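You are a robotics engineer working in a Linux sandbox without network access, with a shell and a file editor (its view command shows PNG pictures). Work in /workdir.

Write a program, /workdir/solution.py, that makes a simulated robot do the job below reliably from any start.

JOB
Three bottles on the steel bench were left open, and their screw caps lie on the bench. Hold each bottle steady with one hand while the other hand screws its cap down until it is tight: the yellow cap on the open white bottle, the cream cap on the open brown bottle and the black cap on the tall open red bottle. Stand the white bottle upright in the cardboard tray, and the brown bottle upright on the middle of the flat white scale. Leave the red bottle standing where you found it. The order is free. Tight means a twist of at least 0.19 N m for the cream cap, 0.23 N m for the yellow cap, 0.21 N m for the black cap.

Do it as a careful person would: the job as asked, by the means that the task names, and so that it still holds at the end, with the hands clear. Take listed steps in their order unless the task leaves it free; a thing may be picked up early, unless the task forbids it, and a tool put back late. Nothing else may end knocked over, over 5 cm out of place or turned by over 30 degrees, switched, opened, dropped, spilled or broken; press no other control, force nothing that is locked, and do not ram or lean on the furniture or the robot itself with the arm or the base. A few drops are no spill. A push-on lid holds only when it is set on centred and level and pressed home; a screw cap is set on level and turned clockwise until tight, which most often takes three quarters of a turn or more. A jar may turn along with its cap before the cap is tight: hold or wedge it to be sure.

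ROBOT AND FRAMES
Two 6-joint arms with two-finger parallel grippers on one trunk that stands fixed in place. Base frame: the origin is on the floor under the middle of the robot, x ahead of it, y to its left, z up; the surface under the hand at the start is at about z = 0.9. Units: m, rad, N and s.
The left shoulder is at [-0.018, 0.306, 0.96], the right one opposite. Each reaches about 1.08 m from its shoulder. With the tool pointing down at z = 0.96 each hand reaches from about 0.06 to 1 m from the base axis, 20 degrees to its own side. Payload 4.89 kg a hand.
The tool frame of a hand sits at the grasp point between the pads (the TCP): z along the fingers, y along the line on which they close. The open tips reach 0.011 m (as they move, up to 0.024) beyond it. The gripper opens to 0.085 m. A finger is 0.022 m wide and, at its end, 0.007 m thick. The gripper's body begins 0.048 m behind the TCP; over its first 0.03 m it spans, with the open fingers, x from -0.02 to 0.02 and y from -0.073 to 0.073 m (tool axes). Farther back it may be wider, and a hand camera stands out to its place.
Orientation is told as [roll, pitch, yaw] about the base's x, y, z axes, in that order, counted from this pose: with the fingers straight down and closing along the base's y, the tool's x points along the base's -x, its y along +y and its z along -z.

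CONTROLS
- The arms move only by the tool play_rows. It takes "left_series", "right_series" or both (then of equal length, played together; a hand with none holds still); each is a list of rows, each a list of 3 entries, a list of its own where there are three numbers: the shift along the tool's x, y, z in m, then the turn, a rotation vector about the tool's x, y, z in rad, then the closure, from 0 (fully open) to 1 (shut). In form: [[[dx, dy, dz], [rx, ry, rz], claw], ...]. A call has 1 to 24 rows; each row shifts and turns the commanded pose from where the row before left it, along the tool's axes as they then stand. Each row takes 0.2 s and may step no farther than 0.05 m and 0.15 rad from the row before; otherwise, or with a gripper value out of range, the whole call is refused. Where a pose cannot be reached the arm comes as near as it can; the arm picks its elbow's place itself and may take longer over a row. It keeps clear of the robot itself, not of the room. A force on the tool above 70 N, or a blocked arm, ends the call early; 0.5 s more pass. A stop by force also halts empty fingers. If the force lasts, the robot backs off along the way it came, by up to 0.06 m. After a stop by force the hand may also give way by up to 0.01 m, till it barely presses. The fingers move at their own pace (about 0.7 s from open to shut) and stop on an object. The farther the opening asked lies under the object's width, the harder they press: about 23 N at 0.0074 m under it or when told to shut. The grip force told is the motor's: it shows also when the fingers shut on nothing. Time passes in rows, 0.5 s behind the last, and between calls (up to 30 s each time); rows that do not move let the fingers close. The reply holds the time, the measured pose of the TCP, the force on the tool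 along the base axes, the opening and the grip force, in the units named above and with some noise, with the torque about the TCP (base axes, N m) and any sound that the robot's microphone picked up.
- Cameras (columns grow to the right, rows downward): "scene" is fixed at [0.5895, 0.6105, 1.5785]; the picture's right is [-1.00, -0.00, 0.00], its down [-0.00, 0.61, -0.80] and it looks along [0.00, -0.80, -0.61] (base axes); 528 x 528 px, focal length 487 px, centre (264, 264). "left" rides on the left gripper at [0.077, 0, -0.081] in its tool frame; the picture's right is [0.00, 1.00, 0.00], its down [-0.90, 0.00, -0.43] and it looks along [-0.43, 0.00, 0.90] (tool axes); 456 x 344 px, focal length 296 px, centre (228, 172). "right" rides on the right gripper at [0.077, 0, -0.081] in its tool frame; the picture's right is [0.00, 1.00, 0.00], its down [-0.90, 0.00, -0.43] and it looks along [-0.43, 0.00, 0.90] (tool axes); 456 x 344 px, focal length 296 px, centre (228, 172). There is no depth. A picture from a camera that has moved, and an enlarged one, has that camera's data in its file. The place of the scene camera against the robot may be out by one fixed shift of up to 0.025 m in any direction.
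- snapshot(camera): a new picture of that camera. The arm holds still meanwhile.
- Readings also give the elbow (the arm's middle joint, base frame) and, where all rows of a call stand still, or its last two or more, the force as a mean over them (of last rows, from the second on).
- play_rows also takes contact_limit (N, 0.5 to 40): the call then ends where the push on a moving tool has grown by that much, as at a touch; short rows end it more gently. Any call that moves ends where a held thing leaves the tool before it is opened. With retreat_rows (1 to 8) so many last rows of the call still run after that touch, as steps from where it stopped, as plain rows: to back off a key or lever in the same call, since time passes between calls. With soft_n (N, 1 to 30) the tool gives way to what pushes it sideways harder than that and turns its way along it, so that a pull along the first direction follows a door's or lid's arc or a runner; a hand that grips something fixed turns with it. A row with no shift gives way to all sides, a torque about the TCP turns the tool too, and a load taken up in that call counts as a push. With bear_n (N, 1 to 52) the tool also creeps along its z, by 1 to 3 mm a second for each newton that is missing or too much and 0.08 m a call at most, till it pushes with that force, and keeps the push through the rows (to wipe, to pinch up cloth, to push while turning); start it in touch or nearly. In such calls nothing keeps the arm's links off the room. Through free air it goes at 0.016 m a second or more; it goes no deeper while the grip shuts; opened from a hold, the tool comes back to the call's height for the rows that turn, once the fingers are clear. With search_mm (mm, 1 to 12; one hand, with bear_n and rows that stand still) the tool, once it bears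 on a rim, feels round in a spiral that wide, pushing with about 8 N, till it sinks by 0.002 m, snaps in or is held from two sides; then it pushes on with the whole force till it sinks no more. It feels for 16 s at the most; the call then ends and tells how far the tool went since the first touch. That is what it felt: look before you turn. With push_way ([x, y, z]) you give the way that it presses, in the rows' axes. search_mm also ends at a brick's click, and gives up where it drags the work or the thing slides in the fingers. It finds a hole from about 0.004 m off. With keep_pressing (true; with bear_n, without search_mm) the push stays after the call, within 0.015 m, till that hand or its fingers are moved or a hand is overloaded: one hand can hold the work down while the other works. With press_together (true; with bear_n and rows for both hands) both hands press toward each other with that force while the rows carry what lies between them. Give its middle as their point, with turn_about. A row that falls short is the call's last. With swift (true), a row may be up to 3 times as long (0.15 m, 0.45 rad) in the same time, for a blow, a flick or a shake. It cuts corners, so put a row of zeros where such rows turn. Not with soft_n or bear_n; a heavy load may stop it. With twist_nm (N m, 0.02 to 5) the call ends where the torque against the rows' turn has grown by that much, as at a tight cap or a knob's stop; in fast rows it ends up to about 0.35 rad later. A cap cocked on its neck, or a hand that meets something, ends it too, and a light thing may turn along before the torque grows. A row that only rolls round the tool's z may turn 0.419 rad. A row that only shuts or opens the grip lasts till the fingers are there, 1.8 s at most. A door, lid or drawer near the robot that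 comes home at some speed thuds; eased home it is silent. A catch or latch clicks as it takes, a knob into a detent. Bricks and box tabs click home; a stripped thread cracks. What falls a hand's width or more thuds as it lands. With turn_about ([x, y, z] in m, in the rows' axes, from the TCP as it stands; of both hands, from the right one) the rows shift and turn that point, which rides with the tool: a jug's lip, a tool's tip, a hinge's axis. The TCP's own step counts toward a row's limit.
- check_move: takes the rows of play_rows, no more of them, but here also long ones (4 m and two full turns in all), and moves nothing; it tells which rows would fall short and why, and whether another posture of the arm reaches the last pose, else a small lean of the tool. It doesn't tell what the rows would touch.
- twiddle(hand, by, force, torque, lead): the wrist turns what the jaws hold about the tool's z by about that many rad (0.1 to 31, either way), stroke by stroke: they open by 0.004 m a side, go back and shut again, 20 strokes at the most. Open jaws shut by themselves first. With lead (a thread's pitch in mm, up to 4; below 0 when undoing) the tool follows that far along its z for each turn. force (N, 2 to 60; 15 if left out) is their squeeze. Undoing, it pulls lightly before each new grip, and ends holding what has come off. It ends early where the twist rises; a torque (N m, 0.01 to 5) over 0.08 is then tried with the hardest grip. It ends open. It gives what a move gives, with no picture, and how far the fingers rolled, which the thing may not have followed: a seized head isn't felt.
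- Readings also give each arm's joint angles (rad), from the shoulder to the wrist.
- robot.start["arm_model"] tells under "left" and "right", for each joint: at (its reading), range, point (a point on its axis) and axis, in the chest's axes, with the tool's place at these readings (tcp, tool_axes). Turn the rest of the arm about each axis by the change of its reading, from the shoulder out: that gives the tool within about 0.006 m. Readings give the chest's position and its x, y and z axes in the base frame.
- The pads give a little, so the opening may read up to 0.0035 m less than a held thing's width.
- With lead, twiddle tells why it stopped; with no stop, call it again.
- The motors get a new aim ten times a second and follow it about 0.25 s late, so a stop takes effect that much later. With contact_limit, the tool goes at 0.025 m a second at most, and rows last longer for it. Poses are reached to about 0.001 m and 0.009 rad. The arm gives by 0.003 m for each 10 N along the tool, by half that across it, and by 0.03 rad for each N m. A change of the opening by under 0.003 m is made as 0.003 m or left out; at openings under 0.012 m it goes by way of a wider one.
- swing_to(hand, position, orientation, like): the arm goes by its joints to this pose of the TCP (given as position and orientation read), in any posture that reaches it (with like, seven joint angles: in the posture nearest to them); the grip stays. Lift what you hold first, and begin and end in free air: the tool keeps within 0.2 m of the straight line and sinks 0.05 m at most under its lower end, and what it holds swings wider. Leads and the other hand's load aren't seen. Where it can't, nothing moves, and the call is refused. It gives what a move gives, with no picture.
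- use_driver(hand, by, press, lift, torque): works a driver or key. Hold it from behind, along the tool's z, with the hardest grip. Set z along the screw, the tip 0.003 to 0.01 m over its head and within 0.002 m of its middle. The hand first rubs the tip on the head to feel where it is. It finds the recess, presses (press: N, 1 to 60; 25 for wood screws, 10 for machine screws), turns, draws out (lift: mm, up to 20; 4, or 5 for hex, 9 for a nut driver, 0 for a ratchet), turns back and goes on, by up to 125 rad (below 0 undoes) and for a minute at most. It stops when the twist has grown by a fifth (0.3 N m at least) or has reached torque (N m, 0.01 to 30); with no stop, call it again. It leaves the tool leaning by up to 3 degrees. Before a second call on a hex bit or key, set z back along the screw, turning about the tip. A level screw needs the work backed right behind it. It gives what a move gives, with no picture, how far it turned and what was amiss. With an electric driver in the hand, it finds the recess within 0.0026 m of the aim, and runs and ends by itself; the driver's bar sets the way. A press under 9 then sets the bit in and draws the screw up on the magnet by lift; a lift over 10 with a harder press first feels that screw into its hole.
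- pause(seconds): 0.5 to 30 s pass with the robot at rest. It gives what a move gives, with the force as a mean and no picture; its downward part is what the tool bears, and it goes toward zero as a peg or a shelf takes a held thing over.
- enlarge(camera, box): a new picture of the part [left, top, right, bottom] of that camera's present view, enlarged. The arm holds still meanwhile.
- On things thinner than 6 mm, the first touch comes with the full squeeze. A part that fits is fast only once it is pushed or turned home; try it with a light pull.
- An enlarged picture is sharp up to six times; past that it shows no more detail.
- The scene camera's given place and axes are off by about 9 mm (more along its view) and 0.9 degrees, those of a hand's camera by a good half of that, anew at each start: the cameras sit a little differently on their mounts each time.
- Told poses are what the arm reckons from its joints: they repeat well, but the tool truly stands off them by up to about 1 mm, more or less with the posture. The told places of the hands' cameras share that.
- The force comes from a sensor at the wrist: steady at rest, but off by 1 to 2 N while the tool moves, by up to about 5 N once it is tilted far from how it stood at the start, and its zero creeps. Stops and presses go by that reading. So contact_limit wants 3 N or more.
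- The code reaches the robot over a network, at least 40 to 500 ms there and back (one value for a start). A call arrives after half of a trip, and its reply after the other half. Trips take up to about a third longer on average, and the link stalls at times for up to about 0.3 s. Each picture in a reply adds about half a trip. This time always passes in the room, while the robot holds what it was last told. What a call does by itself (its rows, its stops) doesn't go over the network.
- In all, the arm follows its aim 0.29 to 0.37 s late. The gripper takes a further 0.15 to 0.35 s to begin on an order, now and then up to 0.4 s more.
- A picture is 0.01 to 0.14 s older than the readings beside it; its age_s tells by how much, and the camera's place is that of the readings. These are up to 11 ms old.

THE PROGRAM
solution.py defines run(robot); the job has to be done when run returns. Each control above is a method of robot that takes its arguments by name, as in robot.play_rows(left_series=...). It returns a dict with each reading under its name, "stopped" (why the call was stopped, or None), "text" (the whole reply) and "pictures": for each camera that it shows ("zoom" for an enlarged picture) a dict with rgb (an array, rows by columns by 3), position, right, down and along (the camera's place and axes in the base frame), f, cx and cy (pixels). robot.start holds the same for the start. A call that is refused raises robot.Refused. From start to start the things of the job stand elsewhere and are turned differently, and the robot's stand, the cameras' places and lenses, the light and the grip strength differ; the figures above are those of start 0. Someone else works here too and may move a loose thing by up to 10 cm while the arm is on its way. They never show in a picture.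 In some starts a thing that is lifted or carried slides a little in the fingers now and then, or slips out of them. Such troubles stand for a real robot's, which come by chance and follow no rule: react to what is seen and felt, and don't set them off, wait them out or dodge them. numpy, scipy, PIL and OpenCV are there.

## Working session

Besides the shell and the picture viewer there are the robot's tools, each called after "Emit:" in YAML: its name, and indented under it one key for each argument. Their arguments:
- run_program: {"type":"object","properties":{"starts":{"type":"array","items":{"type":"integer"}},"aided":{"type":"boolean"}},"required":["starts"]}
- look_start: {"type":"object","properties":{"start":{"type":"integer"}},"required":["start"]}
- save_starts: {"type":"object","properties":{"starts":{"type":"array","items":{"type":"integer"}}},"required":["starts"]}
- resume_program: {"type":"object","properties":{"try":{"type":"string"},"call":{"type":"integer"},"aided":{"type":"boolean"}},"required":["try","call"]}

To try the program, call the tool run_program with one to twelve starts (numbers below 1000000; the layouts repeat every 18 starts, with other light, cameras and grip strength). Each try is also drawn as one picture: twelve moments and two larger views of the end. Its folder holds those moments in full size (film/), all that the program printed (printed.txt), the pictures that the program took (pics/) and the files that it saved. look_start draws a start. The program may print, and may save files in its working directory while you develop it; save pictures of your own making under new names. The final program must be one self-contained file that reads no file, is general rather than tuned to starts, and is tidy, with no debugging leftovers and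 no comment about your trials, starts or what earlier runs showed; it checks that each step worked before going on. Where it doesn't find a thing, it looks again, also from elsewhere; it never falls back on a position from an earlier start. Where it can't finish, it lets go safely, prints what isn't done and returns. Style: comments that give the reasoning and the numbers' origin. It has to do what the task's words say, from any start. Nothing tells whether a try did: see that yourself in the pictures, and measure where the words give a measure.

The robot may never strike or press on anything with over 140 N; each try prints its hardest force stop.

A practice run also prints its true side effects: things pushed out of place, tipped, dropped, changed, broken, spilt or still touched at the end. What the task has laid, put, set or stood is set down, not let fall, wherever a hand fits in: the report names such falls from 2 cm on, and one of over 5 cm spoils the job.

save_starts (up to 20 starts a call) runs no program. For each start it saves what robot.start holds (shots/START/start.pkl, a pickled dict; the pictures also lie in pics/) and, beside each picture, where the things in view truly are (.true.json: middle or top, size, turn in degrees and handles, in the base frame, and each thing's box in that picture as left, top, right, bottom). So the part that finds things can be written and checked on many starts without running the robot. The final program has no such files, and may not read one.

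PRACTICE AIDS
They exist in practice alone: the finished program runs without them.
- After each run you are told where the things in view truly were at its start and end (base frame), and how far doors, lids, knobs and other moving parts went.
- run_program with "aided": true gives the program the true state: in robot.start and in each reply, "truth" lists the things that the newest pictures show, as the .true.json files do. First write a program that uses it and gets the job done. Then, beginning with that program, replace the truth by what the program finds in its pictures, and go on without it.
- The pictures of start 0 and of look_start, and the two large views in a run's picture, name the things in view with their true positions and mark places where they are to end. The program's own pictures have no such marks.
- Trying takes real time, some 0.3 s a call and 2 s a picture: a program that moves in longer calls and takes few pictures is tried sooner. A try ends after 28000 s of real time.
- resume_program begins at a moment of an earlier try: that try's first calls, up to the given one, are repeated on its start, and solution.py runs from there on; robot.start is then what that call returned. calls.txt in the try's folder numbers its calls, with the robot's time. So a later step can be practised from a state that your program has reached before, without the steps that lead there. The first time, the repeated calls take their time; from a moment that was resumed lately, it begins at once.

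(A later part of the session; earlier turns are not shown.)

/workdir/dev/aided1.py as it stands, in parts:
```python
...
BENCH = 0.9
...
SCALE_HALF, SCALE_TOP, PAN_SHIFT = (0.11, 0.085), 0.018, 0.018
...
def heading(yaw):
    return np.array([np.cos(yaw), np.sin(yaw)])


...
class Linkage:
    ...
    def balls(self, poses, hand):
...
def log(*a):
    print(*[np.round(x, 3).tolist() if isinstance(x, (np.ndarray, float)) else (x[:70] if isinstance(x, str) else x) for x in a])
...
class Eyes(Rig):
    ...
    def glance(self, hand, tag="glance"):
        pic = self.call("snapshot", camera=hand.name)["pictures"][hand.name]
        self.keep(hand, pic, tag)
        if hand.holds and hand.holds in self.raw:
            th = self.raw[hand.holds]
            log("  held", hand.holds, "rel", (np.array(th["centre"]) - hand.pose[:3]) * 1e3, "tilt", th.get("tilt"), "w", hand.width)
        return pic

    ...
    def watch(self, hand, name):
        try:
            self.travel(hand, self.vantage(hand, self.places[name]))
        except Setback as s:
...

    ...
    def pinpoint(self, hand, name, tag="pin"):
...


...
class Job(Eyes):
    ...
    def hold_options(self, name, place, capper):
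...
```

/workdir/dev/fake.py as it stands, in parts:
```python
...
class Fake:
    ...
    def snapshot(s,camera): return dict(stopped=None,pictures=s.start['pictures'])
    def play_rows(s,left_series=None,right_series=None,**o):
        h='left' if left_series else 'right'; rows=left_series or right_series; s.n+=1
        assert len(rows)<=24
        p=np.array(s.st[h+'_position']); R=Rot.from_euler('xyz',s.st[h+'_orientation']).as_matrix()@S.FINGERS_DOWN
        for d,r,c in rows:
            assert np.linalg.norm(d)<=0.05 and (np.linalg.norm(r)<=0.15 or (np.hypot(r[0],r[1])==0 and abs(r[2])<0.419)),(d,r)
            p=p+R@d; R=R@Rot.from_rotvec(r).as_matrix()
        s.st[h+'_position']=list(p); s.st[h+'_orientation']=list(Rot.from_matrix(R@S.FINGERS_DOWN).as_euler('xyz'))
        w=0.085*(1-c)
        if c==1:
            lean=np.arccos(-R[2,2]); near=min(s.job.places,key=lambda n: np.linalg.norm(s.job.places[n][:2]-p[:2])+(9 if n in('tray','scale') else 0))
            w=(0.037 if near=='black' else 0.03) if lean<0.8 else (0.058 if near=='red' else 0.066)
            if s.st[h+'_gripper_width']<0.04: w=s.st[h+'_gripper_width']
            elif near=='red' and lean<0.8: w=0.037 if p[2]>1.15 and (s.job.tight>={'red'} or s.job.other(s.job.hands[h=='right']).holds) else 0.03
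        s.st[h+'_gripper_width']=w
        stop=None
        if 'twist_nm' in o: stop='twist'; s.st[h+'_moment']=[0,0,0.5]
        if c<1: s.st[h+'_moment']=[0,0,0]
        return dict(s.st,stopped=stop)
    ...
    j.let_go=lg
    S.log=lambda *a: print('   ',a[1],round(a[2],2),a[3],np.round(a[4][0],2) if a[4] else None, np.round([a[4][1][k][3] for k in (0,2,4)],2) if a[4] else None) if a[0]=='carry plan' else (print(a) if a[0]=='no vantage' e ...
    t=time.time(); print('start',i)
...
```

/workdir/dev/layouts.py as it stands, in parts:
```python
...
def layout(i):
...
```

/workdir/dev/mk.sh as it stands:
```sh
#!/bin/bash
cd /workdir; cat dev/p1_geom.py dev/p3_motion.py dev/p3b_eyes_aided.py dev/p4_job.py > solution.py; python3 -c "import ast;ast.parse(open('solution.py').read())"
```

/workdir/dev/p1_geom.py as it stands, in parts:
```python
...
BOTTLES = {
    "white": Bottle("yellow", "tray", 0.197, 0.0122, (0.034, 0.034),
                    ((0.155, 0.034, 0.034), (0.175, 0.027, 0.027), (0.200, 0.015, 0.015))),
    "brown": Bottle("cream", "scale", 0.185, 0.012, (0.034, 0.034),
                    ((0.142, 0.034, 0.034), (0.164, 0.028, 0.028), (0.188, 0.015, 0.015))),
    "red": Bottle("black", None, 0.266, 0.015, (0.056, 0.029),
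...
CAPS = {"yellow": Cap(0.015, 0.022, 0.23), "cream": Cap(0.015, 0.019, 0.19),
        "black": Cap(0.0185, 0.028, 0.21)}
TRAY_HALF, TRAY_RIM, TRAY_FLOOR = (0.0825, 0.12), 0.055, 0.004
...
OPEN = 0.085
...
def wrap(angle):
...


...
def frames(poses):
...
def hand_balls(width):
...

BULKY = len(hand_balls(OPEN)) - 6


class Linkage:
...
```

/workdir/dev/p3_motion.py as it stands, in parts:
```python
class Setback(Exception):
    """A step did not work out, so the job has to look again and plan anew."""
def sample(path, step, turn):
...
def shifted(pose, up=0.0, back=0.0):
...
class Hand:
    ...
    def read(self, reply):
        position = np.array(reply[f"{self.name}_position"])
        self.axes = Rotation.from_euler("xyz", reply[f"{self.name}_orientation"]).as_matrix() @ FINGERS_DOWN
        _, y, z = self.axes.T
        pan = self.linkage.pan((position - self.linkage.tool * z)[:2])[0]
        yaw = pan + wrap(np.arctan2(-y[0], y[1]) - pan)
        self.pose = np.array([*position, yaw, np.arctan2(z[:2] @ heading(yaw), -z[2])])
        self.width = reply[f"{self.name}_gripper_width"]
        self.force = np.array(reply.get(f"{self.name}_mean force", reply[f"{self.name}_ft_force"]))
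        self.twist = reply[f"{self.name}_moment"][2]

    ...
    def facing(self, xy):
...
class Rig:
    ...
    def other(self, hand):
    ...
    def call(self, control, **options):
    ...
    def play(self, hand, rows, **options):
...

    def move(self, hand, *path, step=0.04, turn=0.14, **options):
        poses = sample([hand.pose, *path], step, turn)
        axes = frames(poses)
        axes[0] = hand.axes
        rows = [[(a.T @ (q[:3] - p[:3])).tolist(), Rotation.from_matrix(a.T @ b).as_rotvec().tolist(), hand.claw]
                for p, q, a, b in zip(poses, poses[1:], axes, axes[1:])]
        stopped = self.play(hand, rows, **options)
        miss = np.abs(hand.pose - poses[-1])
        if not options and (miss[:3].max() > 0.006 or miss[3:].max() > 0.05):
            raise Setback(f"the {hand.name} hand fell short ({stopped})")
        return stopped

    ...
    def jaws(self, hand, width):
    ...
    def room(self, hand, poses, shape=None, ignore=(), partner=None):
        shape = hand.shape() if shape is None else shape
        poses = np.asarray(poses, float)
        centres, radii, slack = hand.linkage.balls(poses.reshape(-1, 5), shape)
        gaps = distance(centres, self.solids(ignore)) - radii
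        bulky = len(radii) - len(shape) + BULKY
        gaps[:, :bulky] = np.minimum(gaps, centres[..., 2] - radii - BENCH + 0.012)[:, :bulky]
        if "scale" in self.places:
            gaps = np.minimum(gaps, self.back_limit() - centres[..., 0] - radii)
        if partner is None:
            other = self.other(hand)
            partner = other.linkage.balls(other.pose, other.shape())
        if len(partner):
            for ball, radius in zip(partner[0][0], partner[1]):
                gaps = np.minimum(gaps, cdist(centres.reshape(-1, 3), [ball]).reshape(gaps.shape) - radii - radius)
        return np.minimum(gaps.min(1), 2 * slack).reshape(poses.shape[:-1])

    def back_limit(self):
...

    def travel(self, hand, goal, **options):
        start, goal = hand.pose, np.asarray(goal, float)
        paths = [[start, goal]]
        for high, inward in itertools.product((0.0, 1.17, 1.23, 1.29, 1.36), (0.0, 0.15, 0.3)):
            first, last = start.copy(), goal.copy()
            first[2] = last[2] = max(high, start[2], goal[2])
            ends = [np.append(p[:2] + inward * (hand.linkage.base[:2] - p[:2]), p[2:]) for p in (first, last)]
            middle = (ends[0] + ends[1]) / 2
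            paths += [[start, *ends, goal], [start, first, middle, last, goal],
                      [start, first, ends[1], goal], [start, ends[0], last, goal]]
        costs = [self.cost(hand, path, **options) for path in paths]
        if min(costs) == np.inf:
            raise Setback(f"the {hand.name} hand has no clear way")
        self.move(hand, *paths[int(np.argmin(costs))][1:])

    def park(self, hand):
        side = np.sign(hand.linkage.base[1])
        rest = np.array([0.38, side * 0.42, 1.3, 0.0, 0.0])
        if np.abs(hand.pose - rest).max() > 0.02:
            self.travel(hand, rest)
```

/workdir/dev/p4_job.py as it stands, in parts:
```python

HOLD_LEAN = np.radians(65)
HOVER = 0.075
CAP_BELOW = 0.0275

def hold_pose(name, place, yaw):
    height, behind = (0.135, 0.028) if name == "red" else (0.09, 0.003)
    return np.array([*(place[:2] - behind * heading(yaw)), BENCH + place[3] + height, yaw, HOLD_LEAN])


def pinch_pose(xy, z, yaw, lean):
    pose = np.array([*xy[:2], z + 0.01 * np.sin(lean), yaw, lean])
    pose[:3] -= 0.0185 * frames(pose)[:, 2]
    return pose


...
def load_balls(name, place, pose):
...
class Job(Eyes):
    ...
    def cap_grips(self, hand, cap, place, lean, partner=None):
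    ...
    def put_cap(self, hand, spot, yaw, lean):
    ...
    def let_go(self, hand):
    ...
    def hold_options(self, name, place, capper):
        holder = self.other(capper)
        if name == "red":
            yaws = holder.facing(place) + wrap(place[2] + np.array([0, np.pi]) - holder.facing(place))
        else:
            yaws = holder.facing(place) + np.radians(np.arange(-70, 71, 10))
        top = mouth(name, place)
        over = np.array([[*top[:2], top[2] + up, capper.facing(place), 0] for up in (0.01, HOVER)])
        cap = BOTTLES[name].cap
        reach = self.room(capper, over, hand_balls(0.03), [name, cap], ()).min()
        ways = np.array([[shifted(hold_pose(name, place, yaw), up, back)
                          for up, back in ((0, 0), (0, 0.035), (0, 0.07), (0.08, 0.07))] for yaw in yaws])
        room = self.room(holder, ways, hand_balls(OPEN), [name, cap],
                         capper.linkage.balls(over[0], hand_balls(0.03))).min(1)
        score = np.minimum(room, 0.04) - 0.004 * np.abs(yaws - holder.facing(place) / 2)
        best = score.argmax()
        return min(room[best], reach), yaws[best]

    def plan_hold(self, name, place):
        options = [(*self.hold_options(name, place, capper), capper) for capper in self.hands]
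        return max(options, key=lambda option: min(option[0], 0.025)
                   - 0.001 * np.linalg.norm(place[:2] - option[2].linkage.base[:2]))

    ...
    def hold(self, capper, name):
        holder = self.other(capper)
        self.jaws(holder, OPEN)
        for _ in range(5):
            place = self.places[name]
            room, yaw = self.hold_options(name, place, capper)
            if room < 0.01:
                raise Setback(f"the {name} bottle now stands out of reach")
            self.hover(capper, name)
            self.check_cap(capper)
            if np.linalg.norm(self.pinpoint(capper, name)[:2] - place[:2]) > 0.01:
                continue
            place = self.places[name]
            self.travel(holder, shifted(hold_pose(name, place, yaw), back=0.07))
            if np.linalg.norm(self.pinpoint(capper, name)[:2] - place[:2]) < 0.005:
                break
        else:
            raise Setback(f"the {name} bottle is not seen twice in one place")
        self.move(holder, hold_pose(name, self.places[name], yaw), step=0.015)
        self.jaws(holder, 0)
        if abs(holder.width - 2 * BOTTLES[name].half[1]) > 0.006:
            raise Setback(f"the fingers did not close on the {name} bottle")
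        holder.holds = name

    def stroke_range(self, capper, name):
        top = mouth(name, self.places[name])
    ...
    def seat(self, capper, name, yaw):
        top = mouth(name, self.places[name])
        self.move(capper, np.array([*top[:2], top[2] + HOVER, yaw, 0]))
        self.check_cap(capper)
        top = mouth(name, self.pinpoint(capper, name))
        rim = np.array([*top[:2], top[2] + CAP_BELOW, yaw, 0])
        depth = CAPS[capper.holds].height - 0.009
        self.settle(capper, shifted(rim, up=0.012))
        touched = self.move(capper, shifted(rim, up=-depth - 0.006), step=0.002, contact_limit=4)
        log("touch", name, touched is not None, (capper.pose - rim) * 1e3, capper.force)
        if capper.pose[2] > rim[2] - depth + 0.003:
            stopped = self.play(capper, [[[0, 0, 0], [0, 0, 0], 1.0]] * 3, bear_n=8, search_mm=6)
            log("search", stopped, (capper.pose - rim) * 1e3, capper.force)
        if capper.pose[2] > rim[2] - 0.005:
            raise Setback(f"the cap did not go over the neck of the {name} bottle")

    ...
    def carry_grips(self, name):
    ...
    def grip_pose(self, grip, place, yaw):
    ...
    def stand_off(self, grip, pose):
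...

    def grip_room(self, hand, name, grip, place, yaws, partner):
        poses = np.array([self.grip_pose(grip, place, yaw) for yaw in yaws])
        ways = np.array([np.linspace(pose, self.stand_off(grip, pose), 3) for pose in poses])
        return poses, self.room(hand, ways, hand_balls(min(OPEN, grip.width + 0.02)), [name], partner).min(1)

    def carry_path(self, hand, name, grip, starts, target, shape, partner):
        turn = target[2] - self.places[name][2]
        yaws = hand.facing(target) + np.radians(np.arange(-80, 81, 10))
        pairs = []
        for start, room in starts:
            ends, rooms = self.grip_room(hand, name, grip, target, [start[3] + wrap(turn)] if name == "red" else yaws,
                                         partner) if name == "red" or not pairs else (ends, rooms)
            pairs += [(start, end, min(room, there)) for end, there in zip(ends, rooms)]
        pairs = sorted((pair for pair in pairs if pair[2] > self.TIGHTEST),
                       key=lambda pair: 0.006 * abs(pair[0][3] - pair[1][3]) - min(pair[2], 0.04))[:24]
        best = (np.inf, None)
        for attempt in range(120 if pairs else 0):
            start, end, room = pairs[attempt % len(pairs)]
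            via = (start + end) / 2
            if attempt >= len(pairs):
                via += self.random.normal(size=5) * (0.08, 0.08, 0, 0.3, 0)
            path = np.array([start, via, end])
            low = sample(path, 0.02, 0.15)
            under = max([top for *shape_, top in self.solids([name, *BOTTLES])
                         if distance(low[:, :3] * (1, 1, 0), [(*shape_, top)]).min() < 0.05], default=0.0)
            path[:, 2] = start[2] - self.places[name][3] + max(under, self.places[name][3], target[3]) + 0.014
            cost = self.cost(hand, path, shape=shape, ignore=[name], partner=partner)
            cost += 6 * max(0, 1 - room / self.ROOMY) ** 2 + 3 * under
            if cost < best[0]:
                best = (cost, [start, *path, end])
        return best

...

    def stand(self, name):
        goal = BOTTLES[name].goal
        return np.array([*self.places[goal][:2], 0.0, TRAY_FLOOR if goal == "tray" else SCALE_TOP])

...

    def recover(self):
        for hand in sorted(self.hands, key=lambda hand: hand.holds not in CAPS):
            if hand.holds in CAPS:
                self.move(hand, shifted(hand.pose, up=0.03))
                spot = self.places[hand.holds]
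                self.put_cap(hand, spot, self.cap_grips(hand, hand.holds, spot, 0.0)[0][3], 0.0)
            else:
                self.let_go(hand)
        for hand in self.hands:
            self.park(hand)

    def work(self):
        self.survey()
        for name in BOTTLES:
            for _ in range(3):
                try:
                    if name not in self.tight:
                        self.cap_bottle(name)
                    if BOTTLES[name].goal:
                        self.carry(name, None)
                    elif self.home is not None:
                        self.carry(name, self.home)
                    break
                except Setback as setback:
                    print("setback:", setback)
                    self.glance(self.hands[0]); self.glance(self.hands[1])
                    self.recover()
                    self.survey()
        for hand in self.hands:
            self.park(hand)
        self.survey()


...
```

```bash
cd /workdir && python3 - <<'EOF'
import re
p=open('dev/p3_motion.py').read()
old=p[p.index("    def move(self"):p.index("        stopped = self.play(hand, rows, **options)\n        miss")]
new='''    @staticmethod
    def rows(hand, poses):
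        axes = frames(poses)
        axes[0] = hand.axes
        return [[(a.T @ (q[:3] - p[:3])).tolist(), Rotation.from_matrix(a.T @ b).as_rotvec().tolist(), hand.claw]
                for p, q, a, b in zip(poses, poses[1:], axes, axes[1:])]

    def reaches(self, hand, path):
        step = 0.1
        while len(poses := sample([hand.pose, *path], step, 3 * step)) > 25:
            step *= 1.2
        reply = self.call("check_move", **{f"{hand.name}_series": self.rows(hand, poses)})
        if "fall short" in reply["text"]: log("CHECK", hand.name, reply["text"][:70], reply["text"][70:140], np.array(path))
        return "fall short" not in reply["text"]

    def move(self, hand, *path, step=0.04, turn=0.14, **options):
        poses = sample([hand.pose, *path], step, turn)
        rows = self.rows(hand, poses)
'''
p=p.replace(old,new)
p=p.replace('''        return np.minimum(gaps.min(1), 2 * slack).reshape(poses.shape[:-1])
''','''        own = np.linalg.norm(centres[:, FOREARM, None] - centres[:, None, ARM:bulky], axis=-1)
        own = (own - radii[FOREARM, None] - radii[ARM:bulky]).min((1, 2))
        return np.minimum.reduce([gaps.min(1), 2 * slack, 3 * (own - 0.031)]).reshape(poses.shape[:-1])
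''').replace("bulky = len(radii) - len(shape) + BULKY","bulky = ARM + BULKY")
old=p[p.index("    def travel(self"):p.index("    def park")]
new='''    def way(self, hand, goal, then=()):
        start, goal = hand.pose, np.asarray(goal, float)
        paths = [[start, goal]]
        for high, inward in itertools.product((0.0, 1.17, 1.23, 1.29, 1.36), (0.0, 0.15, 0.3)):
            first, last = start.copy(), goal.copy()
            first[2] = last[2] = max(high, start[2], goal[2])
            ends = [np.append(p[:2] + inward * (hand.linkage.base[:2] - p[:2]), p[2:]) for p in (first, last)]
            middle = (ends[0] + ends[1]) / 2
            paths += [[start, *ends, goal], [start, first, middle, last, goal],
                      [start, first, ends[1], goal], [start, ends[0], last, goal]]
        costs = np.array([self.cost(hand, path) for path in paths])
        for index in np.unique(costs.round(3), return_index=True)[1][:5]:
            if costs[index] < np.inf and self.reaches(hand, [*paths[index][1:], *then]):
                return paths[index][1:]
        return None

    def travel(self, hand, goal):
        path = self.way(hand, goal)
        if path is None:
            raise Setback(f"the {hand.name} hand has no clear way")
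        self.move(hand, *path)

'''
p=p.replace(old,new)
open('dev/p3_motion.py','w').write(p)
g=open('dev/p1_geom.py').read()
g=g.replace("BULKY = len(hand_balls(OPEN)) - 6\n","BULKY = len(hand_balls(OPEN)) - 6\nARM, FOREARM = 22, slice(8, 17)\n")
open('dev/p1_geom.py','w').write(g)

j=open('dev/p4_job.py').read()
old=j[j.index("        if capper.pose[2] > rim[2] - depth + 0.003:"):j.index("        if capper.pose[2] > rim[2] - 0.005:")]
new='''        for options in ({}, {"search_mm": 6}):
            if capper.pose[2] > rim[2] - 0.005:
                stopped = self.play(capper, [[[0, 0, 0], [0, 0, 0], 1.0]] * 4, bear_n=8, **options)
                log("bear", options, stopped, (capper.pose - rim) * 1e3, capper.force)
'''
j=j.replace(old,new)
old=j[j.index("    def carry_path(self"):j.index("    def stand(self")]
new='''    def carry_path(self, hand, name, grip, target):
        place, spread = self.places[name], np.radians(np.arange(-80, 81, 10))
        starts, start_room = self.grip_room(hand, name, grip, place, hand.facing(place) + spread)
        if name == "red":
            ends, end_room = self.grip_room(hand, name, grip, target, starts[:, 3] + wrap(target[2] - place[2]))
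            pairs = zip(starts, ends, np.minimum(start_room, end_room))
        else:
            ends, end_room = self.grip_room(hand, name, grip, target, hand.facing(target) + spread)
            pairs = [(a, b, min(u, v)) for a, u in zip(starts, start_room) for b, v in zip(ends, end_room)]
        pairs = sorted((pair for pair in pairs if pair[2] > self.TIGHTEST),
                       key=lambda pair: 0.006 * abs(pair[0][3] - pair[1][3]) - min(pair[2], 0.04))[:24]
        shape = np.vstack([hand_balls(grip.width), load_balls(name, place, starts[0])])
        best = (np.inf, None)
        for attempt in range(96 if pairs else 0):
            start, end, room = pairs[attempt % len(pairs)]
            via = (start + end) / 2
            if attempt >= len(pairs):
                via += self.random.normal(size=5) * (0.06, 0.06, 0, 0.3, 0)
            for under in (max(place[3], target[3]), TRAY_RIM):
                path = np.array([start, via, end])
                path[:, 2] = start[2] - place[3] + under + 0.014
                cost = self.cost(hand, path, shape=shape, ignore=[name], partner=())
                cost += 6 * max(0, 1 - room / self.ROOMY) ** 2 + 30 * under
                if cost < best[0]:
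                    best = (cost, [start, *path, end])
        return best

    def plan_carry(self, name, target):
        plans = []
        for hand, grip in itertools.product(self.hands, self.carry_grips(name)):
            cost, path = self.carry_path(hand, name, grip, target)
            if path:
                plans.append((cost + 1.5 * (grip.width < 0.05), hand, grip, path))
        plans.sort(key=lambda plan: plan[0])
        log("carry plans", name, [(round(p[0], 2), p[1].name, round(p[2].lean, 2), round(p[3][1][2] - p[3][0][2], 3)) for p in plans[:4]])
        return [plan[1:] for plan in plans]

    def approach(self, name, target):
        for hand, grip, path in self.plan_carry(name, target):
            self.park(self.other(hand))
            self.jaws(hand, min(OPEN, grip.width + 0.02))
            way = self.way(hand, self.stand_off(grip, path[0]), [*path, self.stand_off(grip, path[-1])])
            if way:
                self.move(hand, *way)
                return hand, grip, path
        raise Setback(f"there is no clear way to carry the {name} bottle")

    def carry(self, name, target):
        goal = BOTTLES[name].goal if target is None else None
        for _ in range(4):
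            place, spot = self.places[name], self.stand(name) if goal else target
            hand, grip, path = self.approach(name, spot)
            if np.linalg.norm(self.pinpoint(hand, name)[:2] - place[:2]) < 0.008:
                break
        else:
            raise Setback(f"the {name} bottle is not seen twice in one place")
        watcher = self.other(hand)
        start = self.grip_pose(grip, self.places[name], path[0][3])
        self.move(hand, start, step=0.015)
        empty = hand.force[2]
        self.jaws(hand, 0)
        if abs(hand.width - grip.width) > 0.006:
            raise Setback(f"the fingers did not close on the {name} bottle")
        hand.holds, hand.load = name, load_balls(name, self.places[name], start)
        for pose, step in zip(path[1:4], (0.01, 0.02, 0.02)):
            stopped = self.move(hand, pose, step=step, turn=0.1)
            log("carried", name, hand.force[2] - empty, hand.width, stopped)
            self.glance(hand, "carry " + name)
            if abs(hand.width - grip.width) > 0.006:
                self.glance(watcher, "lost")
                hand.holds, hand.load = None, np.zeros((0, 4))
                raise Setback(f"the {name} bottle has left the fingers")
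        if goal:
            self.watch(watcher, goal)
            spot = self.stand(name)
        down = self.grip_pose(grip, spot, path[4][3])
        self.move(hand, np.array([*down[:2], *path[3][2:]]), step=0.02)
        touched = self.move(hand, shifted(down, up=-0.006), step=0.004, contact_limit=5)
        log("down", name, touched is not None, (hand.pose - down) * 1e3, hand.force[2] - empty)
        self.places[name] = spot
        self.let_go(hand)

'''
j=j.replace(old,new)
j=j.replace("def grip_room(self, hand, name, grip, place, yaws, partner):","def grip_room(self, hand, name, grip, place, yaws):").replace("[name], partner).min(1)\n\n    def carry_path","[name], ()).min(1)\n\n    def carry_path")
old=j[j.index("    def recover(self"):j.index("    def work(self")]
new='''    def recover(self):
        for hand in self.hands:
            if hand.holds in CAPS and abs(hand.width - 2 * CAPS[hand.holds].radius) < 0.003 and hand.claw == 1:
                self.move(hand, shifted(hand.pose, up=0.03))
        for hand in self.hands:
            if hand.holds not in CAPS:
                if hand.holds and hand.load.size:
                    self.move(hand, shifted(hand.pose, up=-0.08), step=0.004, contact_limit=5)
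                self.let_go(hand)
                self.park(hand)
        for hand in self.hands:
            if hand.holds in CAPS:
                spot = self.places[hand.holds]
                self.put_cap(hand, spot, self.cap_grips(hand, hand.holds, spot, 0.0)[0][3], 0.0)
                self.park(hand)

'''
j=j.replace(old,new)
j=j.replace('''        holder.holds = name
''','''        holder.holds = name
        log("hold", name, holder.name, holder.width, holder.squeeze, capper.squeeze, holder.pose)
''')
open('dev/p4_job.py','w').write(j)
p=open('dev/p3_motion.py').read()
p=p.replace('''        self.twist = reply''','''        self.squeeze = reply[f"{self.name}_finger_force"]
        self.twist = reply''')
open('dev/p3_motion.py','w').write(p)
f=open('dev/fake.py').read()
f=f.replace("    def play_rows(s,","    def check_move(s,**k): return dict(text='every row is in reach')\n    def play_rows(s,")
f=f.replace("S.log=lambda *a: print('   ',a[1],round(a[2],2),a[3],np.round(a[4][0],2) if a[4] else None, np.round([a[4][1][k][3] for k in (0,2,4)],2) if a[4] else None) if a[0]=='carry plan' else (print(a) if a[0]=='no vantage' else None)","S.log=lambda *a: print('   ',*a) if a[0] in('carry plans','no vantage') else None")
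f=f.replace("w=(0.037 if near=='black' else 0.03)","w=(0.037 if near=='black' or 'black' in [x.holds for x in s.job.hands] or (s.job.tight>={'white','brown'} and p[2]<0.96) else 0.03)")
open('dev/fake.py','w').write(f)
EOF
dev/mk.sh && time python3 dev/fake.py 0 1 2 3 4 5 6 7 8 9 10 11 12 13 14 15 16 17 2>&1 | sed 's/np.float64//g'
```

```text
< truncated: earlier output is in /tmp/bash_jobs.1000/5fb332353933/stdout >
[2,2]); near=min(s.job.places,key=lambda n: np.linalg.norm(s.job.places[n][:2]-p[:2])+(9 if n in('tray','scale') else 0))
start 0
    carry plans white [(3.93, 'left', (1.1), (0.069)), (3.94, 'left', (0.96), (0.069)), ((4.35), 'right', (1.1), (0.069)), (4.39, 'right', (0.96), (0.069))]
    carry plans brown [(3.37, 'right', (0.61), (0.069)), (3.37, 'right', (0.35), (0.069)), ((4.34), 'left', (1.1), (0.069)), ((4.39), 'right', (0.96), (0.069))]
  calls 110 cpu 35.3 {'white', 'brown', 'red'}
start 1
setback: the fingers did not close on the yellow cap
setback: the fingers did not close on the yellow cap
setback: the fingers did not close on the yellow cap
    carry plans brown [(3.42, 'right', (0.61), (0.069)), ((9.23), 'right', (0.35), (0.032))]
  calls 115 cpu 35.7 {'brown', 'red'}
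start 2
    carry plans white [(3.82, 'left', (0.96), (0.069)), ((3.94), 'left', (1.1), (0.069)), (5.3, 'left', (0.61), (0.069)), (5.32, 'right', (0.61), (0.069))]
    carry plans brown [(1.87, 'left', (0.96), (0.069)), (1.87, 'left', (1.1), (0.069)), (3.37, 'right', (0.61), (0.069)), (3.37, 'right', (0.35), (0.069))]
    carry plans red [((1.55), 'right', (0.0), (0.014)), ((1.55), 'right', (0.35), (0.014)), ((1.55), 'left', (0.61), (0.014)), ((1.55), 'right', (0.61), (0.014))]
    carry plans red [((1.55), 'right', (0.0), (0.014)), ((1.55), 'right', (0.35), (0.014)), ((1.55), 'left', (0.61), (0.014)), ((1.55), 'right', (0.61), (0.014))]
    carry plans red [((1.55), 'right', (0.0), (0.014)), ((1.55), 'right', (0.35), (0.014)), ((1.55), 'left', (0.61), (0.014)), ((1.55), 'right', (0.61), (0.014))]
  calls 142 cpu 45.0 {'white', 'brown', 'red'}
start 3
    carry plans white [((3.85), 'left', (0.96), (0.069)), (3.85, 'left', (1.1), (0.069)), (5.28, 'left', (0.61), (0.069)), (5.57, 'left', (0.35), (0.069))]
    carry plans brown [(1.92, 'left', (0.96), (0.069)), (1.92, 'left', (1.1), (0.069)), (3.42, 'right', (0.61), (0.069)), ((3.62), 'right', (0.35), (0.069))]
    carry plans red [((1.55), 'right', (0.0), (0.014)), ((1.55), 'left', (0.35), (0.014)), ((1.55), 'right', (0.35), (0.014)), ((1.55), 'left', (0.61), (0.014))]
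    carry plans red [((1.55), 'right', (0.0), (0.014)), ((1.55), 'left', (0.35), (0.014)), ((1.55), 'right', (0.35), (0.014)), ((1.55), 'left', (0.61), (0.014))]
    carry plans red [((1.55), 'right', (0.0), (0.014)), ((1.55), 'left', (0.35), (0.014)), ((1.55), 'right', (0.35), (0.014)), ((1.55), 'left', (0.61), (0.014))]
  calls 132 cpu 40.7 {'white', 'brown', 'red'}
start 4
    carry plans white [(3.88, 'left', (0.96), (0.069)), (3.96, 'left', (1.1), (0.069)), (5.44, 'left', (0.61), (0.069))]
    carry plans brown [(1.9, 'left', (1.1), (0.069)), (1.9, 'left', (0.96), (0.069)), (3.4, 'right', (0.61), (0.069)), ((7.49), 'right', (0.35), (0.032))]
setback: the brown bottle has left the fingers
    carry plans brown [(1.9, 'left', (1.1), (0.069)), (1.9, 'left', (0.96), (0.069)), (3.4, 'right', (0.61), (0.069)), ((7.08), 'right', (0.35), (0.032))]
setback: the brown bottle has left the fingers
    carry plans brown [(1.9, 'left', (1.1), (0.069)), (1.9, 'left', (0.96), (0.069)), (3.4, 'right', (0.61), (0.069)), ((7.36), 'right', (0.35), (0.032))]
setback: the brown bottle has left the fingers
    carry plans red [((1.55), 'right', (0.0), (0.014)), ((1.55), 'right', (0.35), (0.014)), ((1.55), 'right', (0.61), (0.014)), ((1.64), 'left', (0.61), (0.014))]
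    carry plans red [((1.55), 'right', (0.0), (0.014)), ((1.55), 'right', (0.35), (0.014)), ((1.55), 'right', (0.61), (0.014)), ((1.65), 'left', (0.61), (0.014))]
    carry plans red [((1.55), 'right', (0.0), (0.014)), ((1.55), 'right', (0.35), (0.014)), ((1.55), 'right', (0.61), (0.014)), ((1.64), 'left', (0.61), (0.014))]
  calls 170 cpu 58.5 {'white', 'brown', 'red'}
start 5
    carry plans white [((3.91), 'left', (1.1), (0.069)), ((3.95), 'left', (0.96), (0.069)), (5.46, 'left', (0.35), (0.069)), (5.47, 'left', (0.61), (0.069))]
    carry plans brown [(1.92, 'left', (0.96), (0.069)), (1.
Still running in the background as job /tmp/bash_jobs.1000/5fb332353933 (pid 1824).
```

```bash
cd /workdir && kill -- -$(cat /tmp/bash_jobs.1000/5fb332353933/pid); grep -n "gripper\|width" runs/007_start5/calls.txt | head -3; head -5 runs/007_start5/calls.txt; cat > /tmp/dbg.py <<'EOF'
import sys; sys.path.insert(0,'/workdir/dev')
from fake import *
os.chdir('/tmp')
for i in range(18):
    f=Fake(i); j=S.Job(f); f.job=j; j.places=layout(i)
    j.places['white']=j.stand('white'); j.places['brown']=j.stand('brown'); del j.places['yellow'],j.places['cream']
    out=[]
    for lean in (65,57,50):
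        S.HOLD_LEAN=np.radians(lean)
        out.append([(round(r*1e3),round(float(y-j.other(c).facing(j.places['red'])),2)) for c in j.hands for r,y in [j.hold_options('red',j.places['red'],c)]])
    print(i,np.round(j.places['red'][:3],2),out)
EOF
python3 /tmp/dbg.py 2>&1 | sed 's/np.float64//g'
```

```text
1 2.5 s play_rows
2 2.6 s snapshot
3 5.0 s play_rows
4 5.1 s snapshot
5 8.2 s play_rows
0 [ 0.69 -0.37 -0.24] [[(-458, -0.11), (45, 0.52)], [(-458, -0.11), (48, 0.52)], [(-458, -0.11), (48, 0.52)]]
1 [ 0.69 -0.33  2.44] [[(-404, -0.63), (62, 0.04)], [(-404, -0.63), (59, 0.04)], [(-404, -0.63), (47, 0.04)]]
2 [ 0.6  -0.33  0.  ] [[(-298, 0.08), (-17, 0.8)], [(-298, 0.08), (22, 0.8)], [(-298, 0.08), (55, 0.8)]]
3 [ 0.63 -0.19  0.65] [[(-153, 0.49), (-23, 1.31)], [(-153, 0.49), (4, 1.31)], [(-153, 0.49), (1, 1.31)]]
4 [ 0.72 -0.26  0.26] [[(-341, 0.22), (-43, 0.92)], [(-341, 0.22), (2, 0.92)], [(-341, 0.22), (25, 0.92)]]
5 [ 0.57 -0.28  0.  ] [[(-203, -0.01), (-17, 0.79)], [(-203, -0.01), (21, 0.79)], [(-203, -0.01), (56, 0.79)]]
6 [ 0.62 -0.21  1.76] [[(-174, 1.63), (67, -0.7)], [(-174, 1.63), (52, -0.7)], [(-174, 1.63), (40, -0.7)]]
7 [ 0.64 -0.33 -0.03] [[(-345, 0.04), (11, 0.73)], [(-345, 0.04), (42, 0.73)], [(-345, 0.04), (56, 0.73)]]
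8 [ 0.7  -0.29  2.02] [[(-361, 2.03), (66, -0.42)], [(-361, 2.03), (54, -0.42)], [(-361, 2.03), (41, -0.42)]]
9 [ 0.59 -0.18  0.  ] [[(-92, -0.19), (9, 0.68)], [(-92, -0.19), (42, 0.68)], [(-92, -0.19), (53, 0.68)]]
10 [ 0.62 -0.18  0.  ] [[(-131, -0.18), (23, 0.65)], [(-131, -0.18), (53, 0.65)], [(-131, -0.18), (54, 0.65)]]
11 [ 0.74 -0.23  0.  ] [[(-330, -0.08), (52, 0.62)], [(-330, -0.08), (52, 0.62)], [(-330, -0.08), (52, 0.62)]]
12 [ 0.68 -0.36 -1.24] [[(-420, 2.02), (60, -0.47)], [(-420, 2.02), (54, -0.47)], [(-420, 2.02), (41, -0.47)]]
13 [ 0.67 -0.23  0.  ] [[(-251, -0.09), (30, 0.66)], [(-251, -0.09), (57, 0.66)], [(-251, -0.09), (55, 0.66)]]
14 [ 0.69 -0.28  0.  ] [[(-334, -0.01), (24, 0.69)], [(-334, -0.01), (53, 0.69)], [(-334, -0.01), (56, 0.69)]]
15 [ 0.64 -0.33  0.  ] [[(-346, 0.08), (-2, 0.77)], [(-346, 0.08), (33, 0.77)], [(-346, 0.08), (56, 0.77)]]
16 [ 0.54 -0.28  0.  ] [[(-177, -0.01), (-26, 0.81)], [(-177, -0.01), (15, 0.81)], [(-177, -0.01), (51, 0.81)]]
17 [ 0.65 -0.17  2.62] [[(-152, -0.72), (72, 0.1)], [(-152, -0.72), (58, 0.1)], [(-152, -0.72), (45, 0.1)]]
```

```bash
cd /workdir && python3 - <<'EOF'
p=open('dev/p3_motion.py').read()
p=p.replace("3 * (own - 0.031)","3 * (own - 0.021)")
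open('dev/p3_motion.py','w').write(p)
j=open('dev/p4_job.py').read()
j=j.replace("HOLD_LEAN = np.radians(65)\n","")
old=j[j.index("def hold_pose"):j.index("def pinch_pose")]
new='''def hold_pose(name, place, yaw, lean):
    behind = BOTTLES[name].half[0] + 0.005 - (0.048 * np.sin(lean) - 0.02 * np.cos(lean))
    height = 0.135 if name == "red" else 0.09
    return np.array([*(place[:2] - behind * heading(yaw)), BENCH + place[3] + height, yaw, lean])


'''
j=j.replace(old,new)
old=j[j.index("        ways = np.array([[shifted(hold_pose"):j.index("    def plan_hold")]
new='''        holds = np.array([hold_pose(name, place, yaw, lean) for yaw in yaws for lean in np.radians((65, 57))])
        ways = np.array([[shifted(pose, up, back) for up, back in ((0, 0), (0, 0.035), (0, 0.07), (0.08, 0.07))]
                         for pose in holds])
        room = self.room(holder, ways, hand_balls(OPEN), [name, cap],
                         capper.linkage.balls(over[0], hand_balls(0.03))).min(1)
        score = np.minimum(room, 0.04) - 0.004 * np.abs(holds[:, 3] - holder.facing(place) / 2) + 0.02 * holds[:, 4]
        best = score.argmax()
        return min(room[best], reach), holds[best, 3:]

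'''
j=j.replace(old,new)
j=j.replace("room, yaw = self.hold_options(name, place, capper)","room, turn = self.hold_options(name, place, capper)")
j=j.replace("hold_pose(name, place, yaw), back=0.07","hold_pose(name, place, *turn), back=0.07").replace("hold_pose(name, self.places[name], yaw)","hold_pose(name, self.places[name], *turn)")
old=j[j.index("        best = (np.inf, None)\n        for attempt"):j.index("    def plan_carry")]
new='''        best = (np.inf, None)
        for attempt in range(96 if pairs else 0):
            start, end, room = pairs[attempt % len(pairs)]
            via = (start + end) / 2
            if attempt >= len(pairs):
                via += self.random.normal(size=5) * (0.06, 0.06, 0, 0.3, 0)
            for under, passed in ((0.0, []), (SCALE_TOP, ["scale"]), (TRAY_RIM, ["scale", "tray"])):
                cost = 6 * max(0, 1 - room / self.ROOMY) ** 2 + 30 * under
                if under >= max(place[3], target[3]) and cost + 1.3 * np.linalg.norm(end[:2] - start[:2]) < best[0]:
                    path = np.array([start, via, end])
                    path[:, 2] = start[2] - place[3] + under + 0.014
                    cost += self.cost(hand, path, shape=shape, ignore=[name, *passed], partner=())
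                    if cost < best[0]:
                        best = (cost, [start, *path, end])
        return best

'''
j=j.replace(old,new)
open('dev/p4_job.py','w').write(j)
f=open('dev/fake.py').read()
old=f[f.index("        if c==1:"):f.index("        s.st[h+'_gripper_width']=w")]
new='''        if c==1:
            lean=np.arccos(-R[2,2]); near=min(s.job.places,key=lambda n: np.linalg.norm(s.job.places[n][:2]-p[:2])+(9 if n in('tray','scale') else 0))
            if s.shut.get(h): w=s.st[h+'_gripper_width']
            elif lean>0.8: w=0.058 if near=='red' else 0.066
            elif near=='red' and 'red' not in s.job.tight and not s.job.other(s.job.hands[h=='right']).holds: w=0.03
            else: w=0.037 if near in('black','red') else 0.03
        s.shut[h]=c==1
'''
f=f.replace(old,new).replace("s.n=0","s.n=0; s.shut={}")
open('dev/fake.py','w').write(f)
EOF
dev/mk.sh; (python3 dev/fake.py 0 1 2 3 4 5 6 7 8 > /tmp/f1.txt 2>&1 &  python3 dev/fake.py 9 10 11 12 13 14 15 16 17 > /tmp/f2.txt 2>&1; wait); cat /tmp/f1.txt /tmp/f2.txt | sed 's/np.float64//g; s/[()]//g'
```

```text
/workdir/dev/fake.py:22: RuntimeWarning: invalid value encountered in arccos
  lean=np.arccos-R[2,2]; near=mins.job.places,key=lambda n: np.linalg.norms.job.places[n][:2]-p[:2]+9 if n in'tray','scale' else 0
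start 0
    carry plans white [1.87, 'right', 0.96, 0.069, 1.9, 'left', 0.96, 0.069, 1.9, 'left', 1.1, 0.069, 1.91, 'right', 1.1, 0.069]
    carry plans brown [1.11, 'right', 0.96, 0.032, 2.26, 'right', 0.61, 0.032, 2.26, 'right', 0.35, 0.032, 2.9, 'left', 1.1, 0.032]
  calls 110 cpu 24.6 {'red', 'brown', 'white'}
start 1
    carry plans white [1.9, 'left', 0.96, 0.069, 1.9, 'left', 1.1, 0.069, 1.93, 'right', 0.96, 0.069, 3.4, 'left', 0.61, 0.069]
    carry plans brown [2.31, 'right', 0.61, 0.032, 5.1, 'right', 0.35, 0.032]
  calls 110 cpu 25.7 {'red', 'brown', 'white'}
start 2
    carry plans white [1.94, 'left', 0.96, 0.069, 2.01, 'left', 1.1, 0.069, 3.42, 'right', 0.61, 0.069, 3.43, 'left', 0.61, 0.069]
    carry plans brown [0.76, 'left', 0.96, 0.032, 0.79, 'left', 1.1, 0.032, 2.26, 'right', 0.61, 0.032, 2.26, 'right', 0.35, 0.032]
  calls 120 cpu 27.5 {'red', 'brown', 'white'}
start 3
    carry plans white [1.93, 'left', 0.96, 0.069, 1.93, 'left', 1.1, 0.069, 3.41, 'left', 0.61, 0.069, 3.61, 'left', 0.35, 0.069]
    carry plans brown [0.81, 'left', 0.96, 0.032, 0.82, 'left', 1.1, 0.032, 2.31, 'right', 0.61, 0.032, 2.33, 'right', 0.35, 0.032]
  calls 110 cpu 27.7 {'red', 'brown', 'white'}
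start 4
    carry plans white [1.88, 'left', 0.96, 0.069, 1.92, 'left', 1.1, 0.069, 3.38, 'left', 0.61, 0.069]
    carry plans brown [0.79, 'left', 0.96, 0.032, 0.83, 'left', 1.1, 0.032, 2.29, 'right', 0.61, 0.032, 2.93, 'right', 0.35, 0.032]
  calls 110 cpu 20.7 {'red', 'brown', 'white'}
start 5
    carry plans white [1.88, 'left', 0.96, 0.069, 1.88, 'left', 1.1, 0.069, 3.37, 'left', 0.61, 0.069, 3.39, 'left', 0.35, 0.069]
    carry plans brown [0.81, 'left', 0.96, 0.032, 0.81, 'left', 1.1, 0.032, 2.31, 'right', 0.61, 0.032, 2.31, 'right', 0.35, 0.032]
  calls 127 cpu 27.0 {'red', 'brown', 'white'}
start 6
    carry plans white [1.92, 'left', 1.1, 0.069, 1.93, 'left', 0.96, 0.069, 3.39, 'left', 0.35, 0.069, 3.39, 'left', 0.61, 0.069]
    carry plans brown [0.81, 'left', 1.1, 0.032, 0.81, 'left', 0.96, 0.032, 2.31, 'right', 0.35, 0.032, 2.31, 'right', 0.61, 0.032]
  calls 110 cpu 23.5 {'red', 'brown', 'white'}
start 7
    carry plans white [1.86, 'left', 0.96, 0.069, 1.97, 'left', 1.1, 0.069, 3.36, 'left', 0.61, 0.069, 3.98, 'left', 0.35, 0.069]
    carry plans brown [0.76, 'left', 0.96, 0.032, 0.76, 'left', 1.1, 0.032, 0.85, 'right', 0.96, 0.032, 2.26, 'right', 0.35, 0.032]
  calls 110 cpu 20.9 {'red', 'brown', 'white'}
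start 8
    carry plans white [1.93, 'left', 0.96, 0.069, 1.96, 'left', 1.1, 0.069, 3.43, 'left', 0.61, 0.069, 4.07, 'right', 0.61, 0.069]
    carry plans brown [2.35, 'right', 0.61, 0.032, 2.35, 'right', 0.35, 0.032]
  calls 110 cpu 29.0 {'red', 'brown', 'white'}
/workdir/dev/fake.py:22: RuntimeWarning: invalid value encountered in arccos
  lean=np.arccos-R[2,2]; near=mins.job.places,key=lambda n: np.linalg.norms.job.places[n][:2]-p[:2]+9 if n in'tray','scale' else 0
start 9
    carry plans white [2.0, 'left', 0.96, 0.069, 2.06, 'left', 1.1, 0.069, 3.45, 'left', 0.35, 0.069, 3.47, 'left', 0.61, 0.069]
    carry plans brown [0.9, 'left', 1.1, 0.032, 0.9, 'left', 0.96, 0.032, 2.4, 'right', 0.61, 0.032, 2.4, 'right', 0.35, 0.032]
  calls 120 cpu 25.6 {'white', 'red', 'brown'}
start 10
    carry plans white [1.93, 'left', 0.96, 0.069, 1.93, 'left', 1.1, 0.069, 3.44, 'left', 0.61, 0.069]
    carry plans brown [0.81, 'left', 1.1, 0.032, 0.81, 'left', 0.96, 0.032, 2.31, 'left', 0.61, 0.032, 2.31, 'right', 0.61, 0.032]
  calls 130 cpu 28.9 {'white', 'red', 'brown'}
start 11
    carry plans white [1.88, 'left', 0.96, 0.069, 1.89, 'left', 1.1, 0.069, 3.41, 'left', 0.61, 0.069]
    carry plans brown [2.34, 'right', 0.61, 0.032]
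  calls 111 cpu 28.6 {'white', 'red', 'brown'}
start 12
    carry plans white [1.99, 'left', 1.1, 0.069, 2.01, 'left', 0.96, 0.069]
    carry plans brown [2.42, 'right', 0.61, 0.032]
  calls 110 cpu 26.5 {'white', 'red', 'brown'}
start 13
    carry plans white [1.91, 'left', 0.96, 0.069, 2.0, 'left', 1.1, 0.069, 3.41, 'left', 0.61, 0.069]
    carry plans brown [0.81, 'left', 0.96, 0.032, 0.85, 'left', 1.1, 0.032, 2.31, 'right', 0.35, 0.032, 2.38, 'right', 0.61, 0.032]
  calls 130 cpu 37.4 {'white', 'red', 'brown'}
start 14
    carry plans white [1.88, 'left', 0.96, 0.069, 1.88, 'left', 1.1, 0.069, 5.04, 'right', 1.1, 0.069]
    carry plans brown [2.08, 'left', 1.1, 0.032, 2.28, 'right', 0.61, 0.032, 2.33, 'right', 0.35, 0.032]
  calls 122 cpu 34.8 {'white', 'red', 'brown'}
start 15
    carry plans white [1.98, 'left', 0.96, 0.069, 1.98, 'left', 1.1, 0.069]
    carry plans brown [0.95, 'left', 1.1, 0.032, 2.27, 'right', 0.61, 0.032, 2.33, 'right', 0.35, 0.032, 2.9, 'left', 0.96, 0.032]
  calls 117 cpu 24.9 {'white', 'red', 'brown'}
start 16
    carry plans white [1.88, 'left', 0.96, 0.069, 1.88, 'left', 1.1, 0.069, 2.08, 'right', 0.96, 0.069, 3.37, 'right', 0.61, 0.069]
    carry plans brown [0.76, 'left', 0.96, 0.032, 0.76, 'left', 1.1, 0.032, 2.26, 'left', 0.61, 0.032, 2.26, 'right', 0.35, 0.032]
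  calls 120 cpu 36.9 {'white', 'red', 'brown'}
start 17
    carry plans white [1.94, 'left', 1.1, 0.069, 1.95, 'left', 0.96, 0.069, 3.42, 'left', 0.61, 0.069, 3.42, 'left', 0.35, 0.069]
    carry plans brown [0.82, 'left', 0.96, 0.032, 0.89, 'left', 1.1, 0.032, 2.32, 'right', 0.61, 0.032, 2.32, 'left', 0.61, 0.032]
  calls 110 cpu 31.9 {'white', 'red', 'brown'}
```

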